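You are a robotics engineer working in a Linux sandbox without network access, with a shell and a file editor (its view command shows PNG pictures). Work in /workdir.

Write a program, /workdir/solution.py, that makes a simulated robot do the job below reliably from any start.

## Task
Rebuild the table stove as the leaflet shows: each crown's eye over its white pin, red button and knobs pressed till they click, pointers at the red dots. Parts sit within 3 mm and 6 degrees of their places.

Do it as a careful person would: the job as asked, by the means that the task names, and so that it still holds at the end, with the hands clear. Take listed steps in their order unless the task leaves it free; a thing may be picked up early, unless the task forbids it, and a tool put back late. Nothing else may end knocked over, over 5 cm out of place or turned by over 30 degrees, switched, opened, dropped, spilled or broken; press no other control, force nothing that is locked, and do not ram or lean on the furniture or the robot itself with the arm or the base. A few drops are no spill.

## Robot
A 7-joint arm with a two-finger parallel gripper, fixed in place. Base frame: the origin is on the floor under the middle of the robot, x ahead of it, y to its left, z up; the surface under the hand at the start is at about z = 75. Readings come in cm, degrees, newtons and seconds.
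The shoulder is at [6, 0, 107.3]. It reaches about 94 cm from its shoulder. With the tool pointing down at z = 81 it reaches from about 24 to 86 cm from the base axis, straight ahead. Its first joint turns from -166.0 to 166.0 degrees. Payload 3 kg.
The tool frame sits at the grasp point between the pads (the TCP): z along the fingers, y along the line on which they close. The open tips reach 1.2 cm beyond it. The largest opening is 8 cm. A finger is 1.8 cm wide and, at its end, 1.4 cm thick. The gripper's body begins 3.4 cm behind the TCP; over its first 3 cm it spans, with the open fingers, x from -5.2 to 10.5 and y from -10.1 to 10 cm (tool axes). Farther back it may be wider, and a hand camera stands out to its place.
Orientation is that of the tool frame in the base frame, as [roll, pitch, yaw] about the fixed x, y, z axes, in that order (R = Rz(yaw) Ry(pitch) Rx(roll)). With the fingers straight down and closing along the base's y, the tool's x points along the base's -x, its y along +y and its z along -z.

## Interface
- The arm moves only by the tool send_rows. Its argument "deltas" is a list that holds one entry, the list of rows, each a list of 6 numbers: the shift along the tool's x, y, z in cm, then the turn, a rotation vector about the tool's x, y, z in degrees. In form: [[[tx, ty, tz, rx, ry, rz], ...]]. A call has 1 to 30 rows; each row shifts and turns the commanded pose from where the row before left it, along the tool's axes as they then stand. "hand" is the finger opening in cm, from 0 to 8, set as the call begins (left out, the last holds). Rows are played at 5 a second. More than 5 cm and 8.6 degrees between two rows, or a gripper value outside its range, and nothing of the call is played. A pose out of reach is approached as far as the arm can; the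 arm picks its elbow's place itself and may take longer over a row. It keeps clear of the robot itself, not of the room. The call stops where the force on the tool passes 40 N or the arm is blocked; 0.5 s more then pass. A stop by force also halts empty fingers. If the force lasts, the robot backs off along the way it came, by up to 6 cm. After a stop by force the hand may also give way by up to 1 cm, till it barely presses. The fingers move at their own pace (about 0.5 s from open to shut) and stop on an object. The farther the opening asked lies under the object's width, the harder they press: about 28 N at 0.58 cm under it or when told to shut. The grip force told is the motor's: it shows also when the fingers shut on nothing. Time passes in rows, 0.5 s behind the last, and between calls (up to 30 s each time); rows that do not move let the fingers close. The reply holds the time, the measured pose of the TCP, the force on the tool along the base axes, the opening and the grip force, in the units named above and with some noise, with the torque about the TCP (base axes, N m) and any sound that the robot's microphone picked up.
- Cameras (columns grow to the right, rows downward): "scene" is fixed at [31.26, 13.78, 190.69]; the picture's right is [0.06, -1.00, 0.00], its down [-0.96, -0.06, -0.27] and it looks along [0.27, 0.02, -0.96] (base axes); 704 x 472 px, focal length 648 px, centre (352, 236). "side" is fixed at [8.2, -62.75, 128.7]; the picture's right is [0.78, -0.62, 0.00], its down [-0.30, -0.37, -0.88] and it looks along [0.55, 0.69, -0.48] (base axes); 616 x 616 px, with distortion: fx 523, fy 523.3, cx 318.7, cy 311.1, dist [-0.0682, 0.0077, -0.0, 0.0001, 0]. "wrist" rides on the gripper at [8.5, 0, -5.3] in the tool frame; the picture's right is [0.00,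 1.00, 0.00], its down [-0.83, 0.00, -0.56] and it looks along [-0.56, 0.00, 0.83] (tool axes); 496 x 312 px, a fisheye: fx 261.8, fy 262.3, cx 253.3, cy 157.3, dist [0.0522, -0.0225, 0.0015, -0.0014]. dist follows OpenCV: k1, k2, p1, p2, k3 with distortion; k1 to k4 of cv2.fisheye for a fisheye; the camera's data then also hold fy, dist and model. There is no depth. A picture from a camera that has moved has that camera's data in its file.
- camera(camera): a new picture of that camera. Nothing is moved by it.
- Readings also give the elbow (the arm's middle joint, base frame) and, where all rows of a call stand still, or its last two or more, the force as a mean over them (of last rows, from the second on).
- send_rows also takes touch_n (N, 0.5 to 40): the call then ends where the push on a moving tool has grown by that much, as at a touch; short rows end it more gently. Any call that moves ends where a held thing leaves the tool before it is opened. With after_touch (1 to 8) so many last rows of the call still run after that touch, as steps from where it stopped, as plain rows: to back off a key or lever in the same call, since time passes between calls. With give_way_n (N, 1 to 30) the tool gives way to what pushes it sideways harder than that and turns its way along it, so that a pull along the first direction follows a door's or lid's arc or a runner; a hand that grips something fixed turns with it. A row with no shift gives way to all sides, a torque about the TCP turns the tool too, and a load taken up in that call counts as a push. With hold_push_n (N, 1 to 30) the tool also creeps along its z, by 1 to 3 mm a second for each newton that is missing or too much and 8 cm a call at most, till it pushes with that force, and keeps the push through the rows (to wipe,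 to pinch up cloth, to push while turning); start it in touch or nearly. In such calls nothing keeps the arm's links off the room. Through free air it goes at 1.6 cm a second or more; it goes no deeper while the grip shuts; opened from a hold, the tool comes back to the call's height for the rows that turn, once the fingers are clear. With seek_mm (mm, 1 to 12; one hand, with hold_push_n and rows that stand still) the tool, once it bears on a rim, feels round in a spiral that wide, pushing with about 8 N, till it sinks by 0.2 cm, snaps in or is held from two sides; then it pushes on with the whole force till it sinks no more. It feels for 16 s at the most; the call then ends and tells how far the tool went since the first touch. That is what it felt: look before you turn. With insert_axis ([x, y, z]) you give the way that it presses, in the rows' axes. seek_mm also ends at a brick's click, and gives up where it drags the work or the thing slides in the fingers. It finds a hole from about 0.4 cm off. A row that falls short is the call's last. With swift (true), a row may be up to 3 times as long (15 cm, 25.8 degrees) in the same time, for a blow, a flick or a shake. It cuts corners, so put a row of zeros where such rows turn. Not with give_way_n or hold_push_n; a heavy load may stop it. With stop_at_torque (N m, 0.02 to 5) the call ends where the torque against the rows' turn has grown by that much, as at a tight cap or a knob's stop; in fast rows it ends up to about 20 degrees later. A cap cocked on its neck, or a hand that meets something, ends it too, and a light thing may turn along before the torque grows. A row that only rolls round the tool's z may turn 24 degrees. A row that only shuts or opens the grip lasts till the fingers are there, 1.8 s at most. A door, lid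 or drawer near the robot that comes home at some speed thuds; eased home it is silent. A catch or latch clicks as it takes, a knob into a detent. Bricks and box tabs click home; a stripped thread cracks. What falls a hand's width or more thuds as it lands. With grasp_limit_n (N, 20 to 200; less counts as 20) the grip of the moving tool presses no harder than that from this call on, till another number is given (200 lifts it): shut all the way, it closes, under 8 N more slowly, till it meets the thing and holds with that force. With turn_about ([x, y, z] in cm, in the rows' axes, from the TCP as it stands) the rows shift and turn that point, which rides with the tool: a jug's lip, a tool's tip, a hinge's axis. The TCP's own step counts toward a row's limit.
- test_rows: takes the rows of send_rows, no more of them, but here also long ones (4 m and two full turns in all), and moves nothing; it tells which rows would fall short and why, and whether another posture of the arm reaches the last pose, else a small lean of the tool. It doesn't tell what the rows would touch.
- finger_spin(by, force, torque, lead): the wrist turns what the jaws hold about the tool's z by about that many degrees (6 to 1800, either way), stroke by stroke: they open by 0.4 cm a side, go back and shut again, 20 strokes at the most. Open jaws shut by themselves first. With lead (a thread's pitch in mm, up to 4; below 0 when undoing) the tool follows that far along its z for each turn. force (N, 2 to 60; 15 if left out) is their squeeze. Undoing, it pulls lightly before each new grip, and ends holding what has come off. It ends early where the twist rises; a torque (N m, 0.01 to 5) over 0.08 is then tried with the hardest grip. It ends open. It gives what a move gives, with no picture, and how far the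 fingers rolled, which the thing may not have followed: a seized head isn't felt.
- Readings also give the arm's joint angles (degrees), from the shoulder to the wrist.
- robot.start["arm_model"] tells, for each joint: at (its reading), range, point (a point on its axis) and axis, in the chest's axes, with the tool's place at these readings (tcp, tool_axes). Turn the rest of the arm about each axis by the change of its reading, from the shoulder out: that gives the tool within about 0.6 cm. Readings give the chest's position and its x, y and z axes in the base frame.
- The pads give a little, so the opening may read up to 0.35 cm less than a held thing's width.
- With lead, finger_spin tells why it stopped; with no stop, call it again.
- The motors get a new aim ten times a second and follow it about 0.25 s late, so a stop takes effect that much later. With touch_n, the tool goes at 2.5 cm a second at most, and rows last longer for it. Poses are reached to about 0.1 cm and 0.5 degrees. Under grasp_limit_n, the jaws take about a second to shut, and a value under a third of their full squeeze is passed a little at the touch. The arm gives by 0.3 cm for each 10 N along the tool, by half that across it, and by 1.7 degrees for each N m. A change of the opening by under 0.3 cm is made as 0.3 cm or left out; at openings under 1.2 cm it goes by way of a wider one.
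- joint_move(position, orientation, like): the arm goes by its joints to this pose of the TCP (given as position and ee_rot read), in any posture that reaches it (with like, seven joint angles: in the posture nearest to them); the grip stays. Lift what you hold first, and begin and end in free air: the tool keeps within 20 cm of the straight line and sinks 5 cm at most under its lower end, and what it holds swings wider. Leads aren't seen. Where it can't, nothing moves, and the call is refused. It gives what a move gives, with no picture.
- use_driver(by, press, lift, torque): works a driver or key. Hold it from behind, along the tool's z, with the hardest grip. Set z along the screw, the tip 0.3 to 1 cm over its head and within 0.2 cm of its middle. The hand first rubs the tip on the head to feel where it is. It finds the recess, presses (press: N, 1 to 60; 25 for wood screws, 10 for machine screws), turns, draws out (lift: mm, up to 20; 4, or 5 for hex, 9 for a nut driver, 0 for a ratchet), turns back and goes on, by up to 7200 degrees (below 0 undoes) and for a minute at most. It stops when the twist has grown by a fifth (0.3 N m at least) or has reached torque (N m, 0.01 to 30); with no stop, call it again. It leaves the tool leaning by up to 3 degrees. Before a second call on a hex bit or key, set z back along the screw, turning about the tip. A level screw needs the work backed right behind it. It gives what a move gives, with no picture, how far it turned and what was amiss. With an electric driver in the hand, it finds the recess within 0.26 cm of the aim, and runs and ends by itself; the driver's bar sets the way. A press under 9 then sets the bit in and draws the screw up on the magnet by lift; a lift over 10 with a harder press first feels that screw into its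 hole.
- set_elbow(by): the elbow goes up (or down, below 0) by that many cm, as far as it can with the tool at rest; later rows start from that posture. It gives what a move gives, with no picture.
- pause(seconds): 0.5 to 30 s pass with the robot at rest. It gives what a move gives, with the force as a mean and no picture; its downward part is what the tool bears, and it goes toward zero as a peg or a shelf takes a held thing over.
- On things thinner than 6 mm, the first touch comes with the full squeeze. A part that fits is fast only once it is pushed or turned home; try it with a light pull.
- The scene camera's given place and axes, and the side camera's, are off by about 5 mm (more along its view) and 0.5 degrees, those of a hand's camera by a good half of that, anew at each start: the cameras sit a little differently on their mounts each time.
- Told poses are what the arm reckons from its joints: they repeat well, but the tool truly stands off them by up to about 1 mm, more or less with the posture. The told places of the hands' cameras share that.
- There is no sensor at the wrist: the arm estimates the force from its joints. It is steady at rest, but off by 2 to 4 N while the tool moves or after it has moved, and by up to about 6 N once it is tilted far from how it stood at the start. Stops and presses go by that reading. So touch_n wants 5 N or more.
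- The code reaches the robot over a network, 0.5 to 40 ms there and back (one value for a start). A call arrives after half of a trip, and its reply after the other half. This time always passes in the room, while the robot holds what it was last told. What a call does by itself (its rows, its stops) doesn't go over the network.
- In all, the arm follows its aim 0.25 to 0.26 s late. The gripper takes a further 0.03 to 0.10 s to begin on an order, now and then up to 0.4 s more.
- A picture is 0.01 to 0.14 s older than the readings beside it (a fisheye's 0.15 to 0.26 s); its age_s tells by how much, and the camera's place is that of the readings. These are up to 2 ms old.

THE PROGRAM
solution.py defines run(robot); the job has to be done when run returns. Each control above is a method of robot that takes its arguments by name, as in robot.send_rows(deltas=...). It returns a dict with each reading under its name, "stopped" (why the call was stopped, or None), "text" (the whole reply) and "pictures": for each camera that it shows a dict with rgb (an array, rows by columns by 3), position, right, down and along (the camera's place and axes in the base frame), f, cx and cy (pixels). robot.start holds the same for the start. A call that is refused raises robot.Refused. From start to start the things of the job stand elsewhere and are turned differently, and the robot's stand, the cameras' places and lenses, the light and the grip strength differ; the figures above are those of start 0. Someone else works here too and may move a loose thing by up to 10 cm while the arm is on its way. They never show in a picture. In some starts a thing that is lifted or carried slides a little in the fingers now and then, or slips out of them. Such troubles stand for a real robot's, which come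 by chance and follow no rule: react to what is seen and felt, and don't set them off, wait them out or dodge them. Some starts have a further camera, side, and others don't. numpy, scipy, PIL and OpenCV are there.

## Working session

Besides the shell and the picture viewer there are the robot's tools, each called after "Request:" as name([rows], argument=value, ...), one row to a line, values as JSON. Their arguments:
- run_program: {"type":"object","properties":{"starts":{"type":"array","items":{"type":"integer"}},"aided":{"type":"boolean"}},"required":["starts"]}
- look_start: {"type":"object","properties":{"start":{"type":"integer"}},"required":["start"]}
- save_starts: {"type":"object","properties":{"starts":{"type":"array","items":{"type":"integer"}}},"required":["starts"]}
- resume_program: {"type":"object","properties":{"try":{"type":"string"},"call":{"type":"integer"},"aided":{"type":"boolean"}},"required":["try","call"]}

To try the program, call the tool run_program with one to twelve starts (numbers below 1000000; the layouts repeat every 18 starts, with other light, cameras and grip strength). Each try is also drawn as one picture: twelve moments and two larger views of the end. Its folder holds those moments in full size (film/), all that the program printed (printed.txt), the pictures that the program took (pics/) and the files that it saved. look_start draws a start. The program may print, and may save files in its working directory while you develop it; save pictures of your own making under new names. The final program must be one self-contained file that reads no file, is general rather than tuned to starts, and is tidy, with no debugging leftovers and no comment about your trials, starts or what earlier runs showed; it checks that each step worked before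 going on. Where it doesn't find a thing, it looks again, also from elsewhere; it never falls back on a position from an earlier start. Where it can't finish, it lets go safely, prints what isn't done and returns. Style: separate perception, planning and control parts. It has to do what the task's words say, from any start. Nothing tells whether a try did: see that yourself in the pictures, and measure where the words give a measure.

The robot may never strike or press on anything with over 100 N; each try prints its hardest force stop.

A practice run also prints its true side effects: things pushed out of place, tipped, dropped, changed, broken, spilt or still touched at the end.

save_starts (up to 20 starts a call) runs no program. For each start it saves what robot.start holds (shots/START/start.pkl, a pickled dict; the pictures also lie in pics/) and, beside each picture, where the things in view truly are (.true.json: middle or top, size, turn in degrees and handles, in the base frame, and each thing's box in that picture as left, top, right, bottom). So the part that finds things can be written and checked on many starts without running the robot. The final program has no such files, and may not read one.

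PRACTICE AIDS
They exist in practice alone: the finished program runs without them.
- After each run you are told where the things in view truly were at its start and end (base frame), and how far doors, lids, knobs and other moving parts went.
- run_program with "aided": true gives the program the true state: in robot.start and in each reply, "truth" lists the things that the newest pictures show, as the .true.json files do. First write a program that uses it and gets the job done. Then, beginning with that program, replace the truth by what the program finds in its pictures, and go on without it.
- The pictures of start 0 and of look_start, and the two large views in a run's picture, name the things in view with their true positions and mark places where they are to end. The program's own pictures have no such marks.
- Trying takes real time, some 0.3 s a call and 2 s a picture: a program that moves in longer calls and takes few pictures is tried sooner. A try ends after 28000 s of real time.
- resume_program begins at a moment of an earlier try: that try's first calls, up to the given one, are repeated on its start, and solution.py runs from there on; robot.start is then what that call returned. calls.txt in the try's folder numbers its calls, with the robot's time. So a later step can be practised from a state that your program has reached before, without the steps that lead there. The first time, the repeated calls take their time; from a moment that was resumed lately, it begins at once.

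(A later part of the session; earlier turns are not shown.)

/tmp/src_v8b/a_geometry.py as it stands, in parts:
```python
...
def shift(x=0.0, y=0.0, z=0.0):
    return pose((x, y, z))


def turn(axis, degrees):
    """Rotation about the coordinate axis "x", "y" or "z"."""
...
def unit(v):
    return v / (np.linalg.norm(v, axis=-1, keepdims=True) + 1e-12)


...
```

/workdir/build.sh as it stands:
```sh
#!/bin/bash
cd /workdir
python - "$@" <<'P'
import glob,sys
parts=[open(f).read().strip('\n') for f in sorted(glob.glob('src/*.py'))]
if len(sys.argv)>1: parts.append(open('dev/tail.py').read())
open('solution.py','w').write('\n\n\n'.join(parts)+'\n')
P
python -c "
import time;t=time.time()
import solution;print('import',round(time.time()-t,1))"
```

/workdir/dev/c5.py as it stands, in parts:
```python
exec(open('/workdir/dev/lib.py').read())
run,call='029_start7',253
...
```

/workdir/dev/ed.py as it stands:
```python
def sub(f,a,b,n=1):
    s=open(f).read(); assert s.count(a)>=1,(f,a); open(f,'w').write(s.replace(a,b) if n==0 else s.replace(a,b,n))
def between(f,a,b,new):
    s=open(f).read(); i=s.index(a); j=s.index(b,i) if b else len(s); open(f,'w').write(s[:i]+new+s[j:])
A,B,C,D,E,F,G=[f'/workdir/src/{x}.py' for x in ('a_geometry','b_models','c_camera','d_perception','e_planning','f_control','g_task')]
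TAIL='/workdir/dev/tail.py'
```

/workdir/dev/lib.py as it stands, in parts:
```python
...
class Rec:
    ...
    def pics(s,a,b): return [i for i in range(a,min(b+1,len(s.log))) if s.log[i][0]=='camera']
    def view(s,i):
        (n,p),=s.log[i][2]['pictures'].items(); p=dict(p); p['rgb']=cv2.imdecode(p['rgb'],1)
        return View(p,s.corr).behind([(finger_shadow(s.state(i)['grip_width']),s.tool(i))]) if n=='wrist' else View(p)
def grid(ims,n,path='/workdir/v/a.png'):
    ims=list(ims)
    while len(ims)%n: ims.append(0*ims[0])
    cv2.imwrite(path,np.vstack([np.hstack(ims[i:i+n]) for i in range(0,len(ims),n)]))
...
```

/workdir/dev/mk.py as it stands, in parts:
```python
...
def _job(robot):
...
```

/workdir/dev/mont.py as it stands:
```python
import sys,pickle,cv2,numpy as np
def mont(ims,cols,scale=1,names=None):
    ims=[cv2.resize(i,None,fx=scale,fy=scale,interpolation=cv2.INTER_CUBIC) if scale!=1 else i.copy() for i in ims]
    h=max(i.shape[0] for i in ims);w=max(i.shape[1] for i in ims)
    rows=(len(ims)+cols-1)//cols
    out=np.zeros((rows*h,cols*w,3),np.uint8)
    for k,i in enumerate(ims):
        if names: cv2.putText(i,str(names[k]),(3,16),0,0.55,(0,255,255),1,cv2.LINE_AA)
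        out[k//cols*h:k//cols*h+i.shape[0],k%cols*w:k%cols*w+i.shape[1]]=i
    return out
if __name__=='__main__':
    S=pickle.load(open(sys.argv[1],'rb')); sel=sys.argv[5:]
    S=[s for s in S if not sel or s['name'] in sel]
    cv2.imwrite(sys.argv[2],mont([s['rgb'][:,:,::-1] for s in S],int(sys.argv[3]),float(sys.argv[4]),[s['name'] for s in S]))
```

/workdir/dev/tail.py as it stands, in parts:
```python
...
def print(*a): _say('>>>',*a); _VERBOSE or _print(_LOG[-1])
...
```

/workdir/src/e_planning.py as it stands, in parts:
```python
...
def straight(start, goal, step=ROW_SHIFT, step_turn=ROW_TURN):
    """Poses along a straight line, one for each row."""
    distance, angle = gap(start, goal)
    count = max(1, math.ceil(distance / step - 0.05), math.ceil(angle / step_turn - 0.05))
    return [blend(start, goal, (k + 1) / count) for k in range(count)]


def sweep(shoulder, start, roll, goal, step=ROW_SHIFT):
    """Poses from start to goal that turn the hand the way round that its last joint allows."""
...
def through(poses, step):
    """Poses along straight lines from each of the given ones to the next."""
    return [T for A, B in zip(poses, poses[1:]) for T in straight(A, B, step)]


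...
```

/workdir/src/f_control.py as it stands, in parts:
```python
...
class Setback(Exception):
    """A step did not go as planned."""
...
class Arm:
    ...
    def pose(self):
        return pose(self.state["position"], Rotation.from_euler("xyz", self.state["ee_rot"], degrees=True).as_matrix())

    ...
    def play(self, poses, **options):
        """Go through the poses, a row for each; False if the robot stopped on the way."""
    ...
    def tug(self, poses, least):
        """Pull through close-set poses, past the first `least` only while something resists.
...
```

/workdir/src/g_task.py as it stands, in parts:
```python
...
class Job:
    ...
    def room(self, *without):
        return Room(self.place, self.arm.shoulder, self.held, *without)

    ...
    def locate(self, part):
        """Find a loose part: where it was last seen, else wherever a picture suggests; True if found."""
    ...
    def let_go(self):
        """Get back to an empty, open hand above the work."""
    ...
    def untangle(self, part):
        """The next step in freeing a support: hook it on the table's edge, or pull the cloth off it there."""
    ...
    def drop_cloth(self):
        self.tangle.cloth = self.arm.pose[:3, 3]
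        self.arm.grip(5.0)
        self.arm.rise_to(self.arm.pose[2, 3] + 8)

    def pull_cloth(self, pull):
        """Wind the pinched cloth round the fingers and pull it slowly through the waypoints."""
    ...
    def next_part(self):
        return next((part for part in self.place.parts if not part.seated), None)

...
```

```bash
cd /workdir && export OMP_NUM_THREADS=1 OPENBLAS_NUM_THREADS=1; grep -v "  fit in\|  identify\|  refit\|turn in\|is_home\|find_snag\|swing_to" runs/055_start25/log.txt | cut -c1-620 | awk -F'[# ]' '$2>232 && $2<665'; for s in 43 61 79; do echo == $s; grep "tug\|look_at_cloth\|rake_str" runs/055_start$s/log.txt | cut -c1-400; done
```

```text
#234 t355 sits_well small lid False 1v [0.11 0.19 -0.13 | -6.6 3.3 0.0] sight 0.83
#243 t366 sits_well small lid True 3v [0.04 0.08 -0.02 | 3.2 0.9 0.0] sight 1.00
#243 t366 advance ==== small lid True
#249 t374 examine left pan support at [79.8 51.1 77.2] -> True (79.48 50.39 75.64 yaw 57.8 lean 7.1)
#255 t382 look_at_cloth [91.1 52.7 76.7] area 349 home None
#261 t391 find_table_edge 0.85 (23.64 52.58 74.89 yaw -89.9 lean 0.0) [0.00 1.05 -0.09 | -0.0 0.0 -0.1]
#261 t391 plan_grasp left pan support NONE
#261 t391 plan_grasp left pan support NONE
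#261 t391 plan_grasp left pan support cost 1.0 [4.74 4.74 4.16 | -11.8 28.4 43.9] head -166 lean 26 reach 69.0 bend 36 roll -138
#273 t408 find_in_hand score 0.79 change [-0.06 -0.01 -0.09 | -0.2 0.1 0.6] width 0.68
#278 t422    ! stopped in row 16: the force on the tool changed by as much  None [33.56, 52.11, 79.28] [-0.3, 1.3, 2.2] 0.66 
#280 t425 advance ==== left pan support False
#288 t434 examine left pan support at [40.4 52.1 77.1] -> True (40.35 52.46 75.02 yaw 47.9 lean 0.1)
#294 t441 look_at_cloth [52.6 54.5 76.7] area 409 home [91.1 52.7 76.7]
#294 t441 plan_grasp left pan support cost 0.0 [4.66 4.66 4.02 | -2.4 5.7 45.0] head 93 lean 6 reach 61.6 bend 49 roll -29
#306 t458 find_in_hand score 0.61 change [0.07 0.01 0.05 | 0.1 0.2 -0.1] width 0.68
#313 t472 advance ==== left pan support False
#321 t482 examine left pan support at [27.  52.7 76. ] -> True (27.49 52.80 74.22 yaw 91.6 lean 15.2)
#327 t492 look_at_cloth [35.4 58.7 76.7] area 292 home [91.1 52.7 76.7]
#327 t492 plan_pinch (40.72 61.17 77.00 yaw 120.6 lean 177.0) head 0 lean 3 reach 61.3 bend 37 roll 60
#331 t503    ! stopped in row 21: the force on the tool changed by as much  None [40.71, 61.3, 76.71] [-0.2, -0.7, 3.0] 6.96 
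#333 t511 pinch_up [40.74, 61.36, 76.51] [-0.7, -1.1, 8.1] width 0.29
#333 t511 plan_pull 6 (37.37 59.11 77.90 yaw 0.0 lean 180.0) head -118 lean 0 reach 58.8 bend 38 roll -180 -> (49.49 63.79 77.90 yaw -124.3 lean 159.0) head -124 lean 21 reach 63.0 bend 19 roll -180
#353 t542    tug 0.21 37.3:2 38.1:2 38.9:2 39.5:4 40.3:5 40.9:9 41.7:11 42.2:20 43.0:26 44.4:18 44.6:24 45.1:31 47.8:1 47.2:2 47.7:2 48.6:2 49.3:3 49.5:2
#355 t545 advance ==== left pan support False
#363 t554 examine left pan support at [27.  52.8 76.2] -> False (27.49 52.80 74.22 yaw 91.6 lean 15.2)
#366 t568 take_stock left pan support (32.92 56.43 75.34 yaw 75.3 lean 1.1); right pan support (75.39 -28.13 75.23 yaw 8.9 lean 7.9); left knob (60.51 34.70 76.20 yaw -60.7 lean 0.6); right knob (49.73 -12.56 76.20 yaw 178.6 lean 0.2); red button (47.51 -20.13 75.00 yaw 0.0 lean 0.1)
#366 t568 candidates left pan support [[32.9, 56.4, 77.4], [75.5, -28.4, 77.2]]
#372 t594 draw_in 68 [68.0, -24.2, 7.0, 136.0, 3.1, 68.2, 94.0]
#375 t598 examine left pan support at [32.9 56.4 77.4] -> True (33.16 56.28 75.02 yaw 75.2 lean 0.1)
#381 t605 look_at_cloth [43.9 60.6 76.7] area 304 home [91.1 52.7 76.7]
#381 t605 plan_grasp left pan support cost 0.0 [4.66 4.66 4.02 | -2.4 5.7 45.0] head 120 lean 6 reach 59.5 bend 44 roll -46
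#393 t621 find_in_hand score 0.56 change [0.03 0.03 0.04 | 0.1 0.1 -0.4] width 0.68
#401 t637 advance ==== left pan support False
#409 t646 examine left pan support at [27.  52.7 76. ] -> True (27.48 52.61 74.09 yaw 0.1 lean 13.3)
#415 t656 look_at_cloth [33.7 59.  76.7] area 271 home [91.1 52.7 76.7]
#415 t656 plan_grasp left pan support cost 0.0 [4.61 4.61 4.02 | 2.4 -5.7 45.0] head -135 lean 10 reach 44.0 bend 24 roll -129
#427 t676 find_in_hand score 0.60 change [-0.02 -0.03 0.02 | 0.2 -0.5 0.1] width 0.68
#432 t689    ! stopped in row 16: the force on the tool changed by as much  None [22.06, 57.25, 76.99] [0.1, 0.0, 1.4] 0.68 
#434 t692 advance ==== left pan support False
#442 t701 examine left pan support at [27.  52.6 76. ] -> True (27.70 52.98 74.16 yaw 3.7 lean 13.3)
#445 t710 look_at_cloth [33.5 51.8 76.7] area 346 home [91.1 52.7 76.7]
#445 t710 plan_pinch (40.39 48.92 77.00 yaw -90.0 lean 180.0) head -0 lean 0 reach 51.9 bend 28 roll 55
#449 t721    ! stopped in row 21: the force on the tool changed by as much  None [40.38, 48.98, 76.35] [0.7, -0.2, 1.7] 6.97 
#451 t725 pinch_up [40.36, 49.08, 76.33] [-0.8, -0.1, 8.1] width 0.32
#451 t725 plan_pull 10 (38.41 48.16 77.90 yaw 0.0 lean 180.0) head -124 lean 0 reach 50.0 bend 27 roll -180 -> (60.93 41.83 77.90 yaw 0.0 lean 180.0) head -143 lean 0 reach 60.9 bend 41 roll -180
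#460 t741    ! stopped in row 2: the force on the tool passed its limit at  None [41.89, 47.32, 77.68] [-9.3, 3.0, -1.1] 0.33 
#464 t746    ! stopped in row 2: the force on the tool passed its limit at  None [41.96, 47.29, 77.63] [-12.0, 2.4, -0.9] 0.33 
#468 t750    ! stopped in row 2: the force on the tool passed its limit at  None [42.04, 47.19, 77.62] [-12.1, 1.3, 0.0] 0.33 
#472 t754    ! stopped in row 3: the force on the tool passed its limit at  None [42.05, 47.13, 77.57] [-11.0, 2.2, 0.4] 0.33 
#473 t755    tug 0.33 38.3:2 39.2:3 39.8:4 40.5:8 41.3:13 41.7:23 42.3:37 41.9:9! 41.8:10 41.9:17 42.3:32 42.0:12! 41.8:10 42.0:16 42.3:31 42.0:12! 41.8:9 42.0:16 42.3:29 42.0:11! 41.8:8
#475 t760 advance ==== left pan support False
#483 t769 examine left pan support at [27.2 53.  76.1] -> False (27.70 52.98 74.16 yaw 3.7 lean 13.3)
#486 t782 take_stock left pan support (27.86 49.63 74.60 yaw 0.2 lean 12.2); right pan support (75.39 -28.13 75.25 yaw 8.9 lean 7.9); left knob (60.51 34.71 76.20 yaw -61.4 lean 0.6); right knob (49.73 -12.55 76.20 yaw 178.8 lean 0.2); red button (47.50 -20.13 75.00 yaw 0.0 lean 0.1)
#486 t782 candidates left pan support [[27.4, 49.6, 76.6], [75.4, -28.4, 77.3]]
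#492 t809 draw_in 71 [74.3, -23.6, 4.0, 135.8, 1.6, 67.7, 71.2]
#495 t812 examine left pan support at [27.4 49.6 76.6] -> True (28.05 49.60 74.14 yaw 0.3 lean 12.0)
#501 t823 look_at_cloth [36.7 44.3 76.7] area 281 home [91.1 52.7 76.7]
#501 t823 plan_pinch (42.31 48.41 77.00 yaw 7.9 lean 180.0) head -0 lean 0 reach 52.6 bend 29 roll 53
#505 t834    ! stopped in row 20: the force on the tool changed by as much  None [42.34, 48.56, 76.77] [0.8, -0.4, 3.3] 7.0 
#507 t839 pinch_up [42.31, 48.53, 76.72] [-0.2, -2.1, 8.0] width 0.45
#507 t839 plan_pull 10 (39.82 50.78 77.90 yaw 0.0 lean 180.0) head -124 lean 0 reach 52.9 bend 30 roll -180 -> (63.17 52.27 77.90 yaw 0.0 lean 180.0) head -138 lean 0 reach 69.2 bend 56 roll -180
#519 t860    ! stopped in row 2: the force on the tool passed its limit at  None [46.34, 51.56, 77.87] [-14.8, -2.1, 3.1] 0.43 
#524 t866    ! stopped in row 2: the force on the tool passed its limit at  None [46.97, 51.56, 77.82] [-14.9, -3.3, 3.4] 0.43 
#528 t870    ! stopped in row 4: the force on the tool passed its limit at  None [47.18, 51.55, 77.8] [-17.0, -1.8, 3.7] 0.43 
#532 t876    ! stopped in row 4: the force on the tool passed its limit at  None [47.19, 51.49, 77.78] [-16.7, -2.1, 3.0] 0.43 
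#533 t876    tug 0.43 38.9:21 41.5:4 41.4:4 42.1:7 42.9:11 43.6:15 44.5:17 45.2:22 45.9:28 46.6:37 46.3:15! 45.9:9 46.0:12 46.8:19 47.1:35 47.0:15! 46.6:11 46.9:14 47.3:23 47.2:17! 46.7:10 46.9:14 47.3:23 47.2:17! 46.6:9
#535 t885 advance ==== left pan support False
#543 t894 examine left pan support at [27.6 49.6 76.1] -> False (28.05 49.60 74.14 yaw 0.3 lean 12.0)
#546 t907 take_stock left pan support (38.22 53.53 75.08 yaw -6.1 lean 5.3); right pan support (75.41 -28.29 75.23 yaw 8.0 lean 8.0); left knob (61.27 34.72 76.20 yaw -61.3 lean 0.6); right knob (49.93 -12.36 76.20 yaw 177.1 lean 0.1); red button (47.50 -20.15 75.00 yaw 0.0 lean 0.1)
#546 t907 candidates left pan support [[38.0, 53.6, 77.1], [75.5, -28.6, 77.2]]
#552 t932 draw_in 63 [62.7, -25.2, 6.8, 137.0, 2.9, 68.0, 94.0]
#555 t937 examine left pan support at [38.  53.6 77.1] -> False (38.22 53.53 75.08 yaw -6.1 lean 5.3)
#561 t952 examine left pan support at [ 75.5 -28.6  77.2] -> True (75.32 -28.46 75.68 yaw 7.8 lean 6.8)
#567 t963 look_at_cloth [37.1 55.5 76.7] area 279 home [91.1 52.7 76.7]
#567 t963 plan_cloth_release (75.84 53.52 79.50 yaw -142.5 lean 144.0) head -143 lean 36 reach 70.6 bend 18 roll -180
#572 t976    ! stopped in row 10: the force on the tool changed by as much  None [37.2, 55.59, 81.32] [-1.3, -1.3, 2.2] 6.99 
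#574 t984 pinch_up [37.18, 55.58, 81.25] [-0.2, 0.6, 7.6] width 0.49
#579 t997 advance ==== left pan support False
#588 t1015 examine left pan support at [ 75.4 -28.7  77.7] -> True (75.31 -28.45 75.69 yaw 7.9 lean 7.0)
#591 t1025 look_at_cloth [77.7 54.3 76.7] area 225 home [91.1 52.7 76.7]
#591 t1025 plan_cloth_release False
#591 t1025 rake_stroke (59.57 56.37 77.09 yaw -6.6 lean 7.0) -> (82.52 53.73 75.89 yaw -6.6 lean 7.0)
#591 t1025 plan_grasp left pan support cost 2.4 [4.75 4.75 4.17 | -42.1 -17.4 -129.5] head -39 lean 31 reach 64.4 bend 18 roll 22
#603 t1045 find_in_hand score 0.70 change [0.02 -0.02 -0.00 | -0.3 -0.1 -0.2] width 0.68
#610 t1073 plan_set_down (43.28 56.00 75.00 yaw -75.0 lean 0.0) head 150 lean 36 reach 63.9 bend 64 roll -130
#615 t1085    ! stopped in row 16: the force on the tool changed by as much  None [49.17, 52.6, 79.21] [-1.9, 0.1, 0.5] 0.68 
#617 t1088 advance ==== left pan support False
#620 t1095 draw_in 41 [43.0, -28.6, 3.3, 139.9, 1.4, 68.7, -95.1]
#626 t1103 examine left pan support at [43.3 56.  77. ] -> True (43.55 55.93 75.03 yaw -75.4 lean 0.3)
#632 t1111 look_at_cloth [96.3 55.1 76.7] area 218 home [91.1 52.7 76.7]
#632 t1111 plan_cloth_release False
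#632 t1111 rake_stroke (110.68 61.73 75.89 yaw -155.4 lean 7.0) -> (98.59 56.19 75.89 yaw -155.4 lean 7.0)
#632 t1111 plan_grasp left pan support NONE
#632 t1111 plan_grasp left pan support NONE
#632 t1111 plan_grasp left pan support NONE
#632 t1111 plan_grasp left pan support NONE
#632 t1111 plan_grasp left pan support NONE
#632 t1111 >>> The left pan support: the cloth is out of reach.
#638 t1121 examine left pan support at [43.5 55.9 77.1] -> True (43.55 55.95 75.03 yaw -75.4 lean 0.2)
#641 t1127 look_at_cloth [96.3 55.1 76.7] area 218 home [91.1 52.7 76.7]
#641 t1127 plan_cloth_release False
#641 t1127 rake_stroke (110.64 61.45 75.89 yaw -156.0 lean 7.0) -> (99.13 56.33 75.89 yaw -156.0 lean 7.0)
#641 t1127 plan_grasp left pan support NONE
#641 t1127 plan_grasp left pan support NONE
#641 t1127 plan_grasp left pan support NONE
#641 t1127 plan_grasp left pan support NONE
#641 t1127 plan_grasp left pan support NONE
#641 t1127 >>> The left pan support: the cloth is out of reach.
#647 t1137 examine left pan support at [43.5 56.  77. ] -> True (43.53 55.94 75.05 yaw 14.6 lean 0.2)
#650 t1143 look_at_cloth [96.3 55.1 76.7] area 218 home [91.1 52.7 76.7]
#650 t1143 plan_cloth_release False
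#650 t1143 rake_stroke (110.72 61.54 75.89 yaw -155.9 lean 7.0) -> (99.22 56.40 75.89 yaw -155.9 lean 7.0)
#650 t1143 plan_grasp left pan support NONE
#650 t1143 plan_grasp left pan support NONE
#650 t1143 plan_grasp left pan support NONE
#650 t1143 plan_grasp left pan support NONE
#650 t1143 plan_grasp left pan support NONE
#650 t1143 >>> The left pan support: the cloth is out of reach.
#656 t1154 examine left pan support at [43.5 55.9 77.1] -> True (43.54 55.94 75.04 yaw 14.6 lean 0.3)
#659 t1160 look_at_cloth [96.3 55.  76.7] area 219 home [91.1 52.7 76.7]
#659 t1160 advance ==== left pan support False
== 43
#247 t381 look_at_cloth [91.2 52.9 76.7] area 353 home None
#286 t443 look_at_cloth [52.1 53.4 76.7] area 380 home [91.2 52.9 76.7]
#319 t495 look_at_cloth [34.1 58.4 76.7] area 281 home [91.2 52.9 76.7]
#345 t546    tug 0.34 38.4:1 39.2:2 40.0:0 40.8:1 41.6:2 42.3:2 43.1:3 44.0:3 44.6:3 45.4:5 46.3:7 46.9:8 47.7:12 48.8:6 49.3:9 49.9:11 50.6:18 51.3:27 53.9:2
#363 t572 look_at_cloth [43.6 55.4 76.7] area 350 home [91.2 52.9 76.7]
#396 t634    tug 0.34 38.4:17 40.4:10 40.6:15 41.8:15 42.1:22 42.5:34 45.1:10 44.9:7 45.3:12 46.1:19 47.7:9 47.8:12 48.2:21 49.7:19 50.2:21 50.9:25 51.4:38 50.8:18! 50.7:14 50.9:19 51.3:32 51.8:0! 50.5:-2 51.0:2 52.0:2 52.7:2
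#409 t653 look_at_cloth [52.3 55.2 76.7] area 266 home [91.2 52.9 76.7]
#430 t697 look_at_cloth [77.3 55.9 76.7] area 266 home [91.2 52.9 76.7]
#430 t697 rake_stroke (61.66 59.34 77.09 yaw -12.2 lean 7.0) -> (82.86 54.74 75.89 yaw -12.2 lean 7.0)
#470 t777 look_at_cloth [89.6 52.7 76.7] area 284 home [91.2 52.9 76.7]
== 61
#253 t387 look_at_cloth [91.  52.7 76.7] area 343 home None
#291 t450 look_at_cloth [52.1 53.6 76.7] area 372 home [91.  52.7 76.7]
#325 t503 look_at_cloth [34.4 58.7 76.7] area 280 home [91.  52.7 76.7]
#358 t563    tug 0.21 39.0:2 39.7:2 40.5:2 41.3:2 42.2:2 42.8:4 43.6:2 44.5:3 45.3:2 46.0:0 46.8:1 47.5:2 48.3:7 49.0:9 50.1:5 50.6:5 51.4:10 52.0:13 52.9:16 53.6:19 55.1:9 55.4:12 56.0:15 57.0:12 57.6:16 59.2:3
#376 t590 look_at_cloth [43.7 57.7 76.7] area 341 home [91.  52.7 76.7]
#401 t638    tug 0.38 39.0:6 39.8:12 40.5:17 41.3:21 43.4:5 43.1:4 44.0:4 44.5:6 45.2:14 45.9:25 47.7:11 47.9:14 48.5:17 49.2:23 51.3:1 51.0:-0 51.8:-0 52.6:1
#414 t655 look_at_cloth [50.  57.5 76.7] area 303 home [91.  52.7 76.7]
#436 t701 look_at_cloth [78.4 56.2 76.7] area 239 home [91.  52.7 76.7]
#436 t701 rake_stroke (60.25 61.38 75.89 yaw -15.8 lean 7.0) -> (83.15 54.91 75.89 yaw -15.8 lean 7.0)
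#476 t782 look_at_cloth [90.1 53.5 76.7] area 244 home [91.  52.7 76.7]
== 79
#248 t408 look_at_cloth [91.2 52.7 76.7] area 340 home None
#287 t472 look_at_cloth [52.2 53.1 76.7] area 390 home [91.2 52.7 76.7]
#319 t523 look_at_cloth [34.8 58.5 76.7] area 280 home [91.2 52.7 76.7]
#345 t574    tug 0.32 38.2:2 39.0:1 39.7:3 40.6:1 41.3:2 42.1:2 42.8:2 43.6:2 44.4:2 45.2:6 45.7:6 46.6:9 47.3:12 48.4:12 49.0:11 49.5:14 50.2:23 52.2:8
#362 t602 look_at_cloth [41.5 56.7 76.7] area 355 home [91.2 52.7 76.7]
#391 t658    tug 0.35 38.6:15 40.3:14 40.6:22 41.1:37 40.8:12! 40.6:8 40.8:10 41.2:22 41.9:36 45.0:1 44.2:3 44.9:1 45.7:1 46.4:1 47.3:1 48.0:2 48.8:3 49.7:2 50.4:2 51.1:1 52.0:1 52.8:3
#404 t677 look_at_cloth [52.6 57.1 76.7] area 250 home [91.2 52.7 76.7]
#426 t722 look_at_cloth [77.4 56.9 76.7] area 248 home [91.2 52.7 76.7]
#426 t722 rake_stroke (60.27 62.12 75.89 yaw -16.9 lean 7.0) -> (83.04 55.19 75.89 yaw -16.9 lean 7.0)
#466 t802 look_at_cloth [89.3 54.9 76.7] area 276 home [91.2 52.7 76.7]
```

View /workdir/runs/055_start25/film.png

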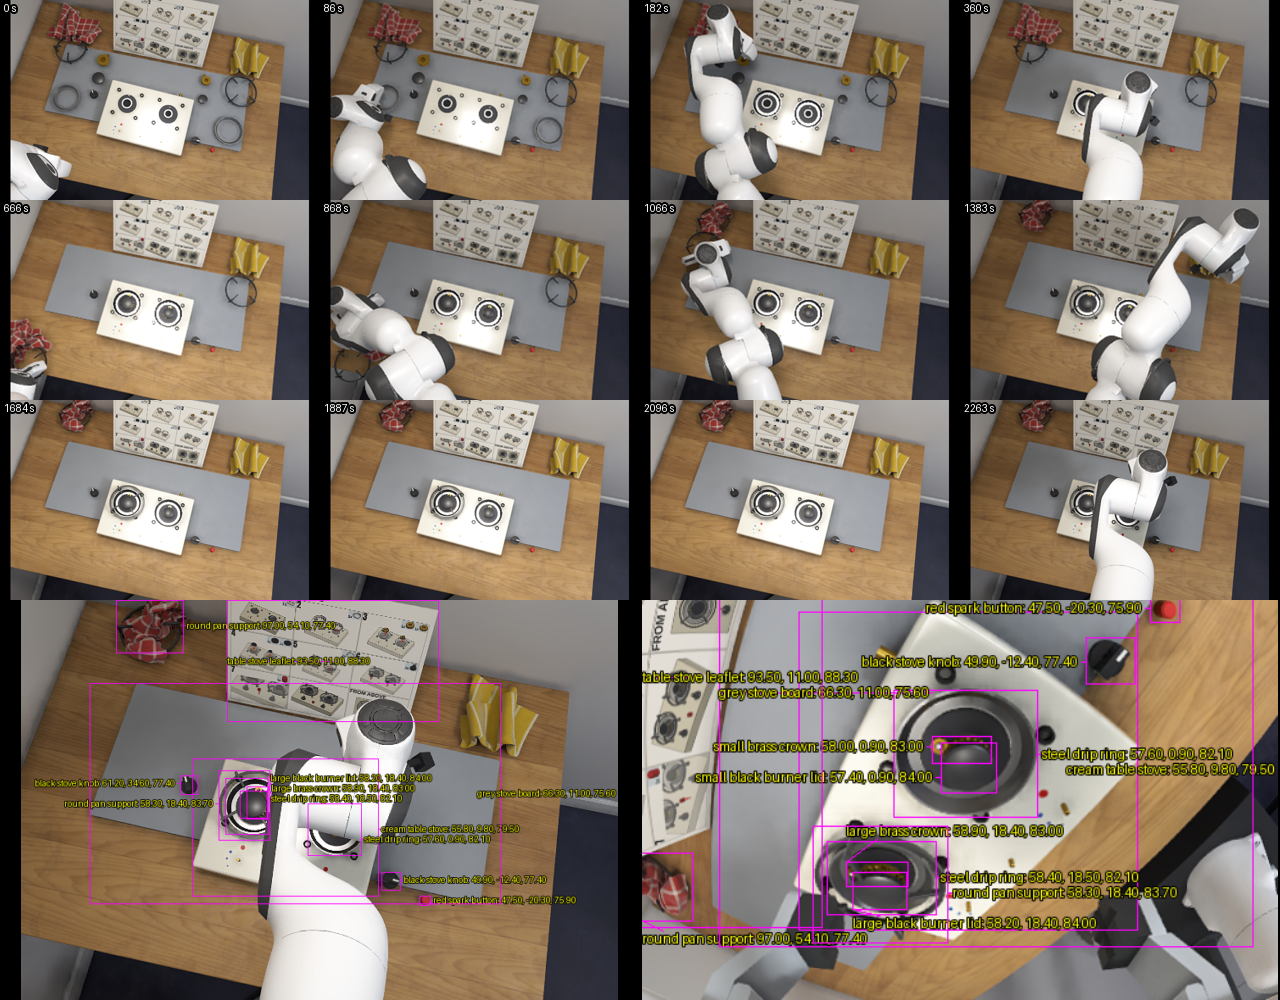

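```bash
cd /workdir && export OMP_NUM_THREADS=1 OPENBLAS_NUM_THREADS=1 && python - <<'E'
exec(open('/workdir/dev/lib.py').read())
r=Rec('055_start25')
ids=r.pics(314,560); print(ids)
ims=[]
for i in [318,321,360,372,406,409,439,442,480,483,492,495,540,543,552]:
    i=min(ids,key=lambda k:abs(k-i))
    v=r.view(i); im=(255*(v.rgb[:,:,::-1]/255.)**0.75).astype(np.uint8); im=cv2.resize(im,(660,415),interpolation=cv2.INTER_CUBIC); cv2.putText(im,str(i),(10,30),0,1,(0,255,0),2); ims.append(im)
grid(ims,3)
E
awk -F'[# ]' '$2>474 && $2<560' runs/055_start25/log.txt | grep "identify\|fit in find_near\|examine" | cut -c1-200
```

```text
[318, 321, 324, 327, 360, 363, 366, 370, 375, 378, 381, 386, 393, 406, 409, 412, 415, 420, 427, 439, 442, 445, 480, 483, 486, 490, 495, 498, 501, 540, 543, 546, 550, 555, 558]
#483 t769   identify 2 views score 0.22 marks 0.17 (28.47 50.02 74.57 yaw -0.1 lean 11.7)
#483 t769   fit in find_near score 0.13 change [-0.03 0.09 0.07 | -0.4 -0.3 -0.2]
#483 t769   identify 2 views score 0.16 marks 0.15 (28.95 49.56 75.20 yaw -0.2 lean 15.0)
#483 t769 examine left pan support at [27.2 53.  76.1] -> False (27.70 52.98 74.16 yaw 3.7 lean 13.3)
#495 t812   identify 2 views score 0.48 marks 0.44 (28.05 49.60 74.14 yaw 0.3 lean 12.0)
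#495 t812   fit in find_near score 0.17 change [-0.19 -0.06 -0.03 | -0.6 -0.2 1.0]
#495 t812   identify 2 views score 0.49 marks 0.45 (28.05 49.60 74.14 yaw 0.3 lean 12.0)
#495 t812 examine left pan support at [27.4 49.6 76.6] -> True (28.05 49.60 74.14 yaw 0.3 lean 12.0)
#543 t894   identify 2 views score 0.04 marks 0.06 (30.67 49.72 74.71 yaw 1.0 lean 14.1)
#543 t894   fit in find_near score 0.05 change [0.10 -0.10 -0.04 | -0.0 -0.1 -1.3]
#543 t894   identify 2 views score 0.06 marks 0.04 (29.76 44.85 77.83 yaw 0.8 lean 41.2)
#543 t894 examine left pan support at [27.6 49.6 76.1] -> False (28.05 49.60 74.14 yaw 0.3 lean 12.0)
#555 t937   identify 2 views score 0.32 marks 0.29 (38.07 53.45 75.08 yaw 85.0 lean 0.3)
#555 t937   fit in find_near score 0.32 change [-0.01 0.01 0.05 | 0.0 -0.0 0.0]
#555 t937   identify 2 views score 0.32 marks 0.29 (38.07 53.45 75.07 yaw 85.0 lean 0.2)
#555 t937 examine left pan support at [38.  53.6 77.1] -> False (38.22 53.53 75.08 yaw -6.1 lean 5.3)
```

View /workdir/v/a.png

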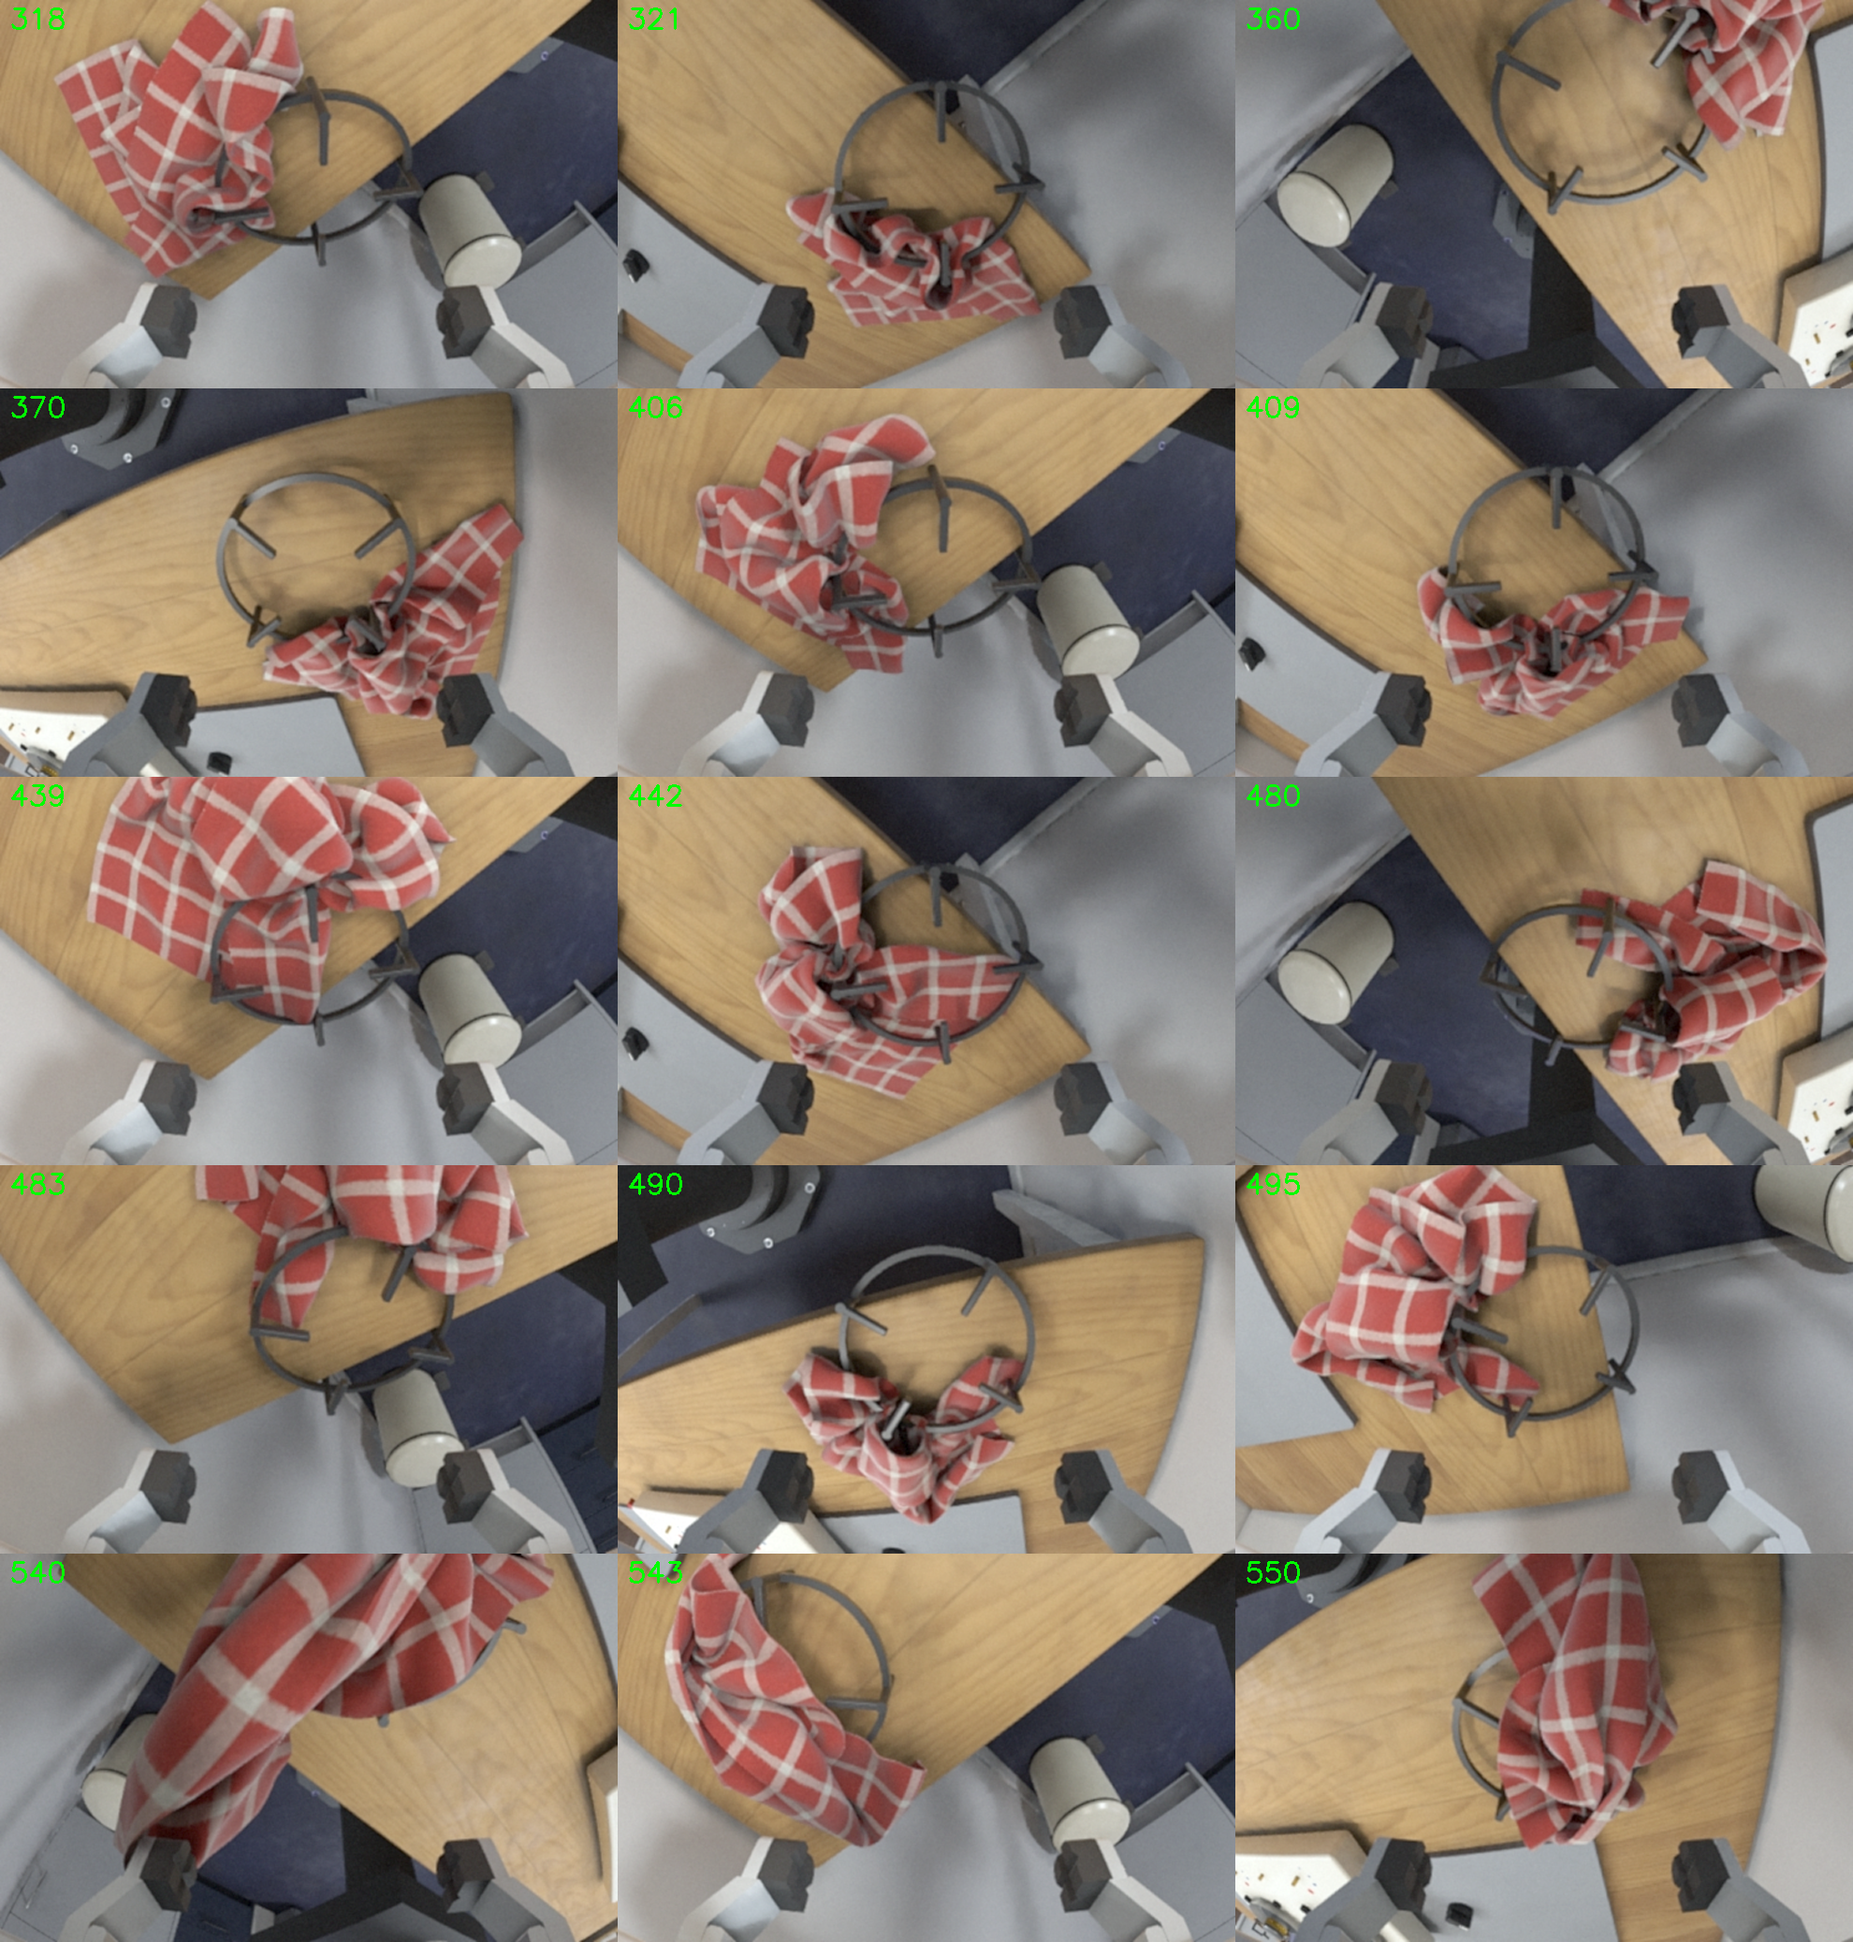

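```bash
cd /workdir && python - <<'E'
exec(open('dev/ed.py').read())
between(G,'    def pull_cloth(self, pull):','    def put_cloth_back','''    def pull_cloth(self, pull):
        """Wind the pinched cloth round the fingers, pull it slowly through the waypoints and unwind it."""
        arm = self.arm
        if len(pull) < 3:
            raise Setback("there is no room to pull the cloth")
        self.tangle.pulls += 1
        arm.play(straight(arm.pose, pose(pull[0][:3, 3], arm.pose[:3, :3]), 1.0))
        unwound = arm.roll
        arm.play(sweep(arm.shoulder, arm.pose, arm.roll, pull[0]))
        arm.tug(through(pull, 0.2), len(through(pull[:6], 0.2)))
        arm.play([shift(z=2 * s) @ arm.pose @ turn("z", s * (unwound - arm.roll)) for s in np.linspace(0, 1, 30)])
        self.drop_cloth()

''')
E
for s in 43 61 79; do grep "advance ==== left pan" runs/055_start$s/log.txt | head -3; done
cat > dev/x4.py <<'E'

def pull_direction(room, support, snag):
    return unit((snag - support + PULLK * room.board[:3, 1]) * [1, 1, 0])
PULLK=30
def _run(robot):
    global _VERBOSE
    j=_job(robot); part=j.next_part()
    for n in range(8):
        try:
            if j.locate(part) and not part.on_cloth: print('FREE after',j.tangle.pulls); break
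            j.untangle(part)
        except Setback as e: print(e); j.let_go()
        except Impasse as e: print(e); j.let_go(); break
    for l in _LOG:
        if any(w in l for w in ('tug','examine','find_snag')): _print(l[:330])
E
python dev/mk.py dev/x4.py 055_start25@313 054_start25@303
```

```text
#272 t426 advance ==== left pan support False
#305 t475 advance ==== left pan support False
#347 t548 advance ==== left pan support False
#277 t430 advance ==== left pan support False
#311 t482 advance ==== left pan support False
#360 t566 advance ==== left pan support False
#273 t451 advance ==== left pan support False
#305 t502 advance ==== left pan support False
#347 t577 advance ==== left pan support False
```

Request:
resume_program(try="055_start25", call=313)

```text
start 25: the program ran to its end; ended at 680 s after 113 calls; force stops 1, the hardest at 48 N; side effects: linen towel was pushed out of place; picture: runs/056_start25/film.png
truly, at the start (base frame, cm): cream table stove middle [55.6, 9.8, 79.5], turned -93.0 degrees; steel drip ring middle [56.5, 46.0, 76.9], turned -90.0 degrees; large brass crown middle [77.4, 34.4, 77.2], turned -115.0 degrees; large black burner lid middle [68.2, 34.6, 76.9], turned -90.0 degrees; round pan support middle [79.5, 50.6, 78.0], turned -122.0 degrees; steel drip ring middle [56.9, -25.7, 76.9], turned 89.0 degrees; small brass crown middle [77.4, -12.3, 77.2], turned -65.0 degrees; small black burner lid middle [68.2, -12.6, 76.9], turned -90.0 degrees; round pan support middle [75.3, -28.5, 78.0], turned -81.0 degrees; black stove knob middle [60.5, 34.6, 77.4], turned -60.0 degrees; black stove knob middle [49.7, -12.6, 77.4], turned 176.0 degrees; red spark button middle [47.5, -20.3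, 75.9], turned 180.0 degrees
truly, at the end (base frame, cm): cream table stove middle [55.5, 9.8, 79.5], turned -93.0 degrees; steel drip ring middle [58.1, 18.5, 82.1], turned 169.0 degrees; large brass crown middle [58.6, 18.4, 83.0], turned -93.0 degrees; large black burner lid middle [58.0, 18.4, 84.0], turned -140.0 degrees; round pan support middle [27.3, 48.9, 76.3], turned -90.0 degrees; steel drip ring middle [57.5, 0.9, 82.1], turned 174.0 degrees; small brass crown middle [57.8, 0.9, 83.0], turned -93.0 degrees; small black burner lid middle [57.3, 0.8, 84.0], turned -111.0 degrees; round pan support middle [75.3, -28.5, 78.0], turned -81.0 degrees; black stove knob middle [60.5, 34.6, 77.4], turned -60.0 degrees; black stove knob middle [49.7, -12.6, 77.4], turned 176.0 degrees; red spark button middle [47.5, -20.3, 75.9], turned 180.0 degrees; red tea towel middle [48.0, 54.5, 76.6], its own corners [[47.5, 43.8, 76.3], [58.7, 63.7, 75.2], [45.6, 70.7, 75.3], [56.2, 47.4, 76.3]], 36% lying open
state 055_start25@313
#113 t680 >>> FREE after 2
#17 t497 examine left pan support at [27.  52.7 76. ] -> True (27.48 52.80 74.21 yaw 1.6 lean 15.2)
#29 t522 find_snag [6.3 3.7 0. ]
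#58 t577    tug 0.18 38.4:0 39.3:2 40.0:2 40.9:3 41.8:1 42.4:3 43.2:3 44.0:3 44.8:5 45.5:6 46.1:14 47.4:11 48.1:10 48.7:12 49.8:10 50.2:15 51.7:7 52.0:9 52.5:12 53.2:21 55.2:4
#68 t596 examine left pan support at [27.  52.8 76.2] -> True (28.12 52.55 74.12 yaw 0.1 lean 11.4)
#74 t606 find_snag [ 7.1 -1.6  0. ]
#103 t661    tug 0.39 39.7:3 40.3:11 41.0:18 42.1:19 42.8:24 43.1:35 42.7:13! 42.6:10 42.7:16 43.1:30 46.0:2 45.5:1 46.2:2 47.0:0 47.7:2 48.6:4 49.4:6 50.3:3 51.1:2 51.7:1 52.6:1 53.4:1
#113 t680 examine left pan support at [27.7 52.6 76.1] -> True (27.84 48.92 74.07 yaw 0.1 lean 11.8)
```

Request:
resume_program(try="054_start25", call=303)

```text
start 25: the program ran to its end; ended at 757 s after 162 calls; force stops 4, the hardest at 44 N; side effects: linen towel was pushed out of place; picture: runs/057_start25/film.png
truly, at the start (base frame, cm): cream table stove middle [55.6, 9.8, 79.5], turned -93.0 degrees; steel drip ring middle [56.5, 46.0, 76.9], turned -90.0 degrees; large brass crown middle [77.4, 34.4, 77.2], turned -115.0 degrees; large black burner lid middle [68.2, 34.6, 76.9], turned -90.0 degrees; round pan support middle [79.5, 50.6, 78.0], turned -122.0 degrees; steel drip ring middle [56.9, -25.7, 76.9], turned 89.0 degrees; small brass crown middle [77.4, -12.3, 77.2], turned -65.0 degrees; small black burner lid middle [68.2, -12.6, 76.9], turned -90.0 degrees; round pan support middle [75.3, -28.5, 78.0], turned -81.0 degrees; black stove knob middle [60.5, 34.6, 77.4], turned -60.0 degrees; black stove knob middle [49.7, -12.6, 77.4], turned 176.0 degrees; red spark button middle [47.5, -20.3, 75.9], turned 180.0 degrees
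truly, at the end (base frame, cm): cream table stove middle [55.5, 9.8, 79.5], turned -93.0 degrees; steel drip ring middle [58.0, 18.5, 82.1], turned -174.0 degrees; large brass crown middle [58.6, 18.5, 83.0], turned -93.0 degrees; large black burner lid middle [57.9, 18.5, 84.0], turned -166.0 degrees; round pan support middle [27.2, 49.1, 76.3], turned -90.0 degrees; steel drip ring middle [57.4, 0.9, 82.1], turned 167.0 degrees; small brass crown middle [57.9, 0.9, 83.0], turned -93.0 degrees; small black burner lid middle [57.2, 1.0, 84.0], turned -27.0 degrees; round pan support middle [75.3, -28.5, 78.0], turned -81.0 degrees; black stove knob middle [60.5, 34.6, 77.4], turned -60.0 degrees; black stove knob middle [49.7, -12.6, 77.4], turned 176.0 degrees; red spark button middle [47.5, -20.3, 75.9], turned 180.0 degrees; red tea towel middle [50.4, 55.9, 77.6], its own corners [[56.4, 46.1, 77.6], [44.4, 61.2, 75.1], [41.3, 62.4, 75.4], [55.6, 50.6, 78.3]], 18% lying open
state 054_start25@303
#162 t757 >>> FREE after 3
#17 t492 examine left pan support at [27.  52.7 76. ] -> True (27.56 52.74 74.38 yaw 0.1 lean 17.1)
#29 t517 find_snag [6. 4. 0.]
#67 t584    tug 0.26 38.3:1 39.0:2 40.0:3 40.6:3 41.5:2 42.2:2 43.1:2 43.9:3 44.7:2 45.5:2 46.3:2 47.0:4 47.7:4 48.8:2 49.4:5 50.1:5 50.8:9 51.6:13 52.8:11 53.3:14 53.9:18 55.0:16 56.2:10 56.5:11 57.2:18 57.8:25 59.1:21 60.3:8 60.6:11 61.8:3
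#78 t604 examine left pan support at [27.  52.7 76.3] -> True (28.06 52.86 74.12 yaw -0.0 lean 11.4)
#84 t615 find_snag [7.1 1.6 0. ]
#110 t662    tug 0.39 39.5:17 40.7:24 41.4:35 41.8:14! 41.0:2 41.0:8 41.6:15 42.1:24 42.2:8! 41.7:4 41.8:7 42.3:15 42.8:29 42.5:14! 42.3:9 42.5:14 42.8:27 43.1:2! 42.2:1
#120 t680 examine left pan support at [27.7 52.9 76.1] -> True (28.06 51.44 74.11 yaw -0.0 lean 11.5)
#126 t690 find_snag [7.2 0.2 0. ]
#151 t738    tug 0.51 38.9:22 41.8:-0 41.4:2 42.4:2 43.1:1 43.9:2 44.7:2 45.5:2 46.4:2 47.0:4 47.8:8 48.6:9 49.2:16 50.9:6 51.1:6 51.9:6 52.6:6 53.6:6
#162 t757 examine left pan support at [27.7 51.4 76.1] -> True (27.74 49.08 74.07 yaw -0.2 lean 11.9)
```

```bash
cd /workdir && sed -i 's/for l in _LOG:/for l in _LOG[:]:/' dev/x4.py && python dev/mk.py dev/x4.py 055_start43@305 055_start61@311 055_start79@305
```

```text
(no output)
```

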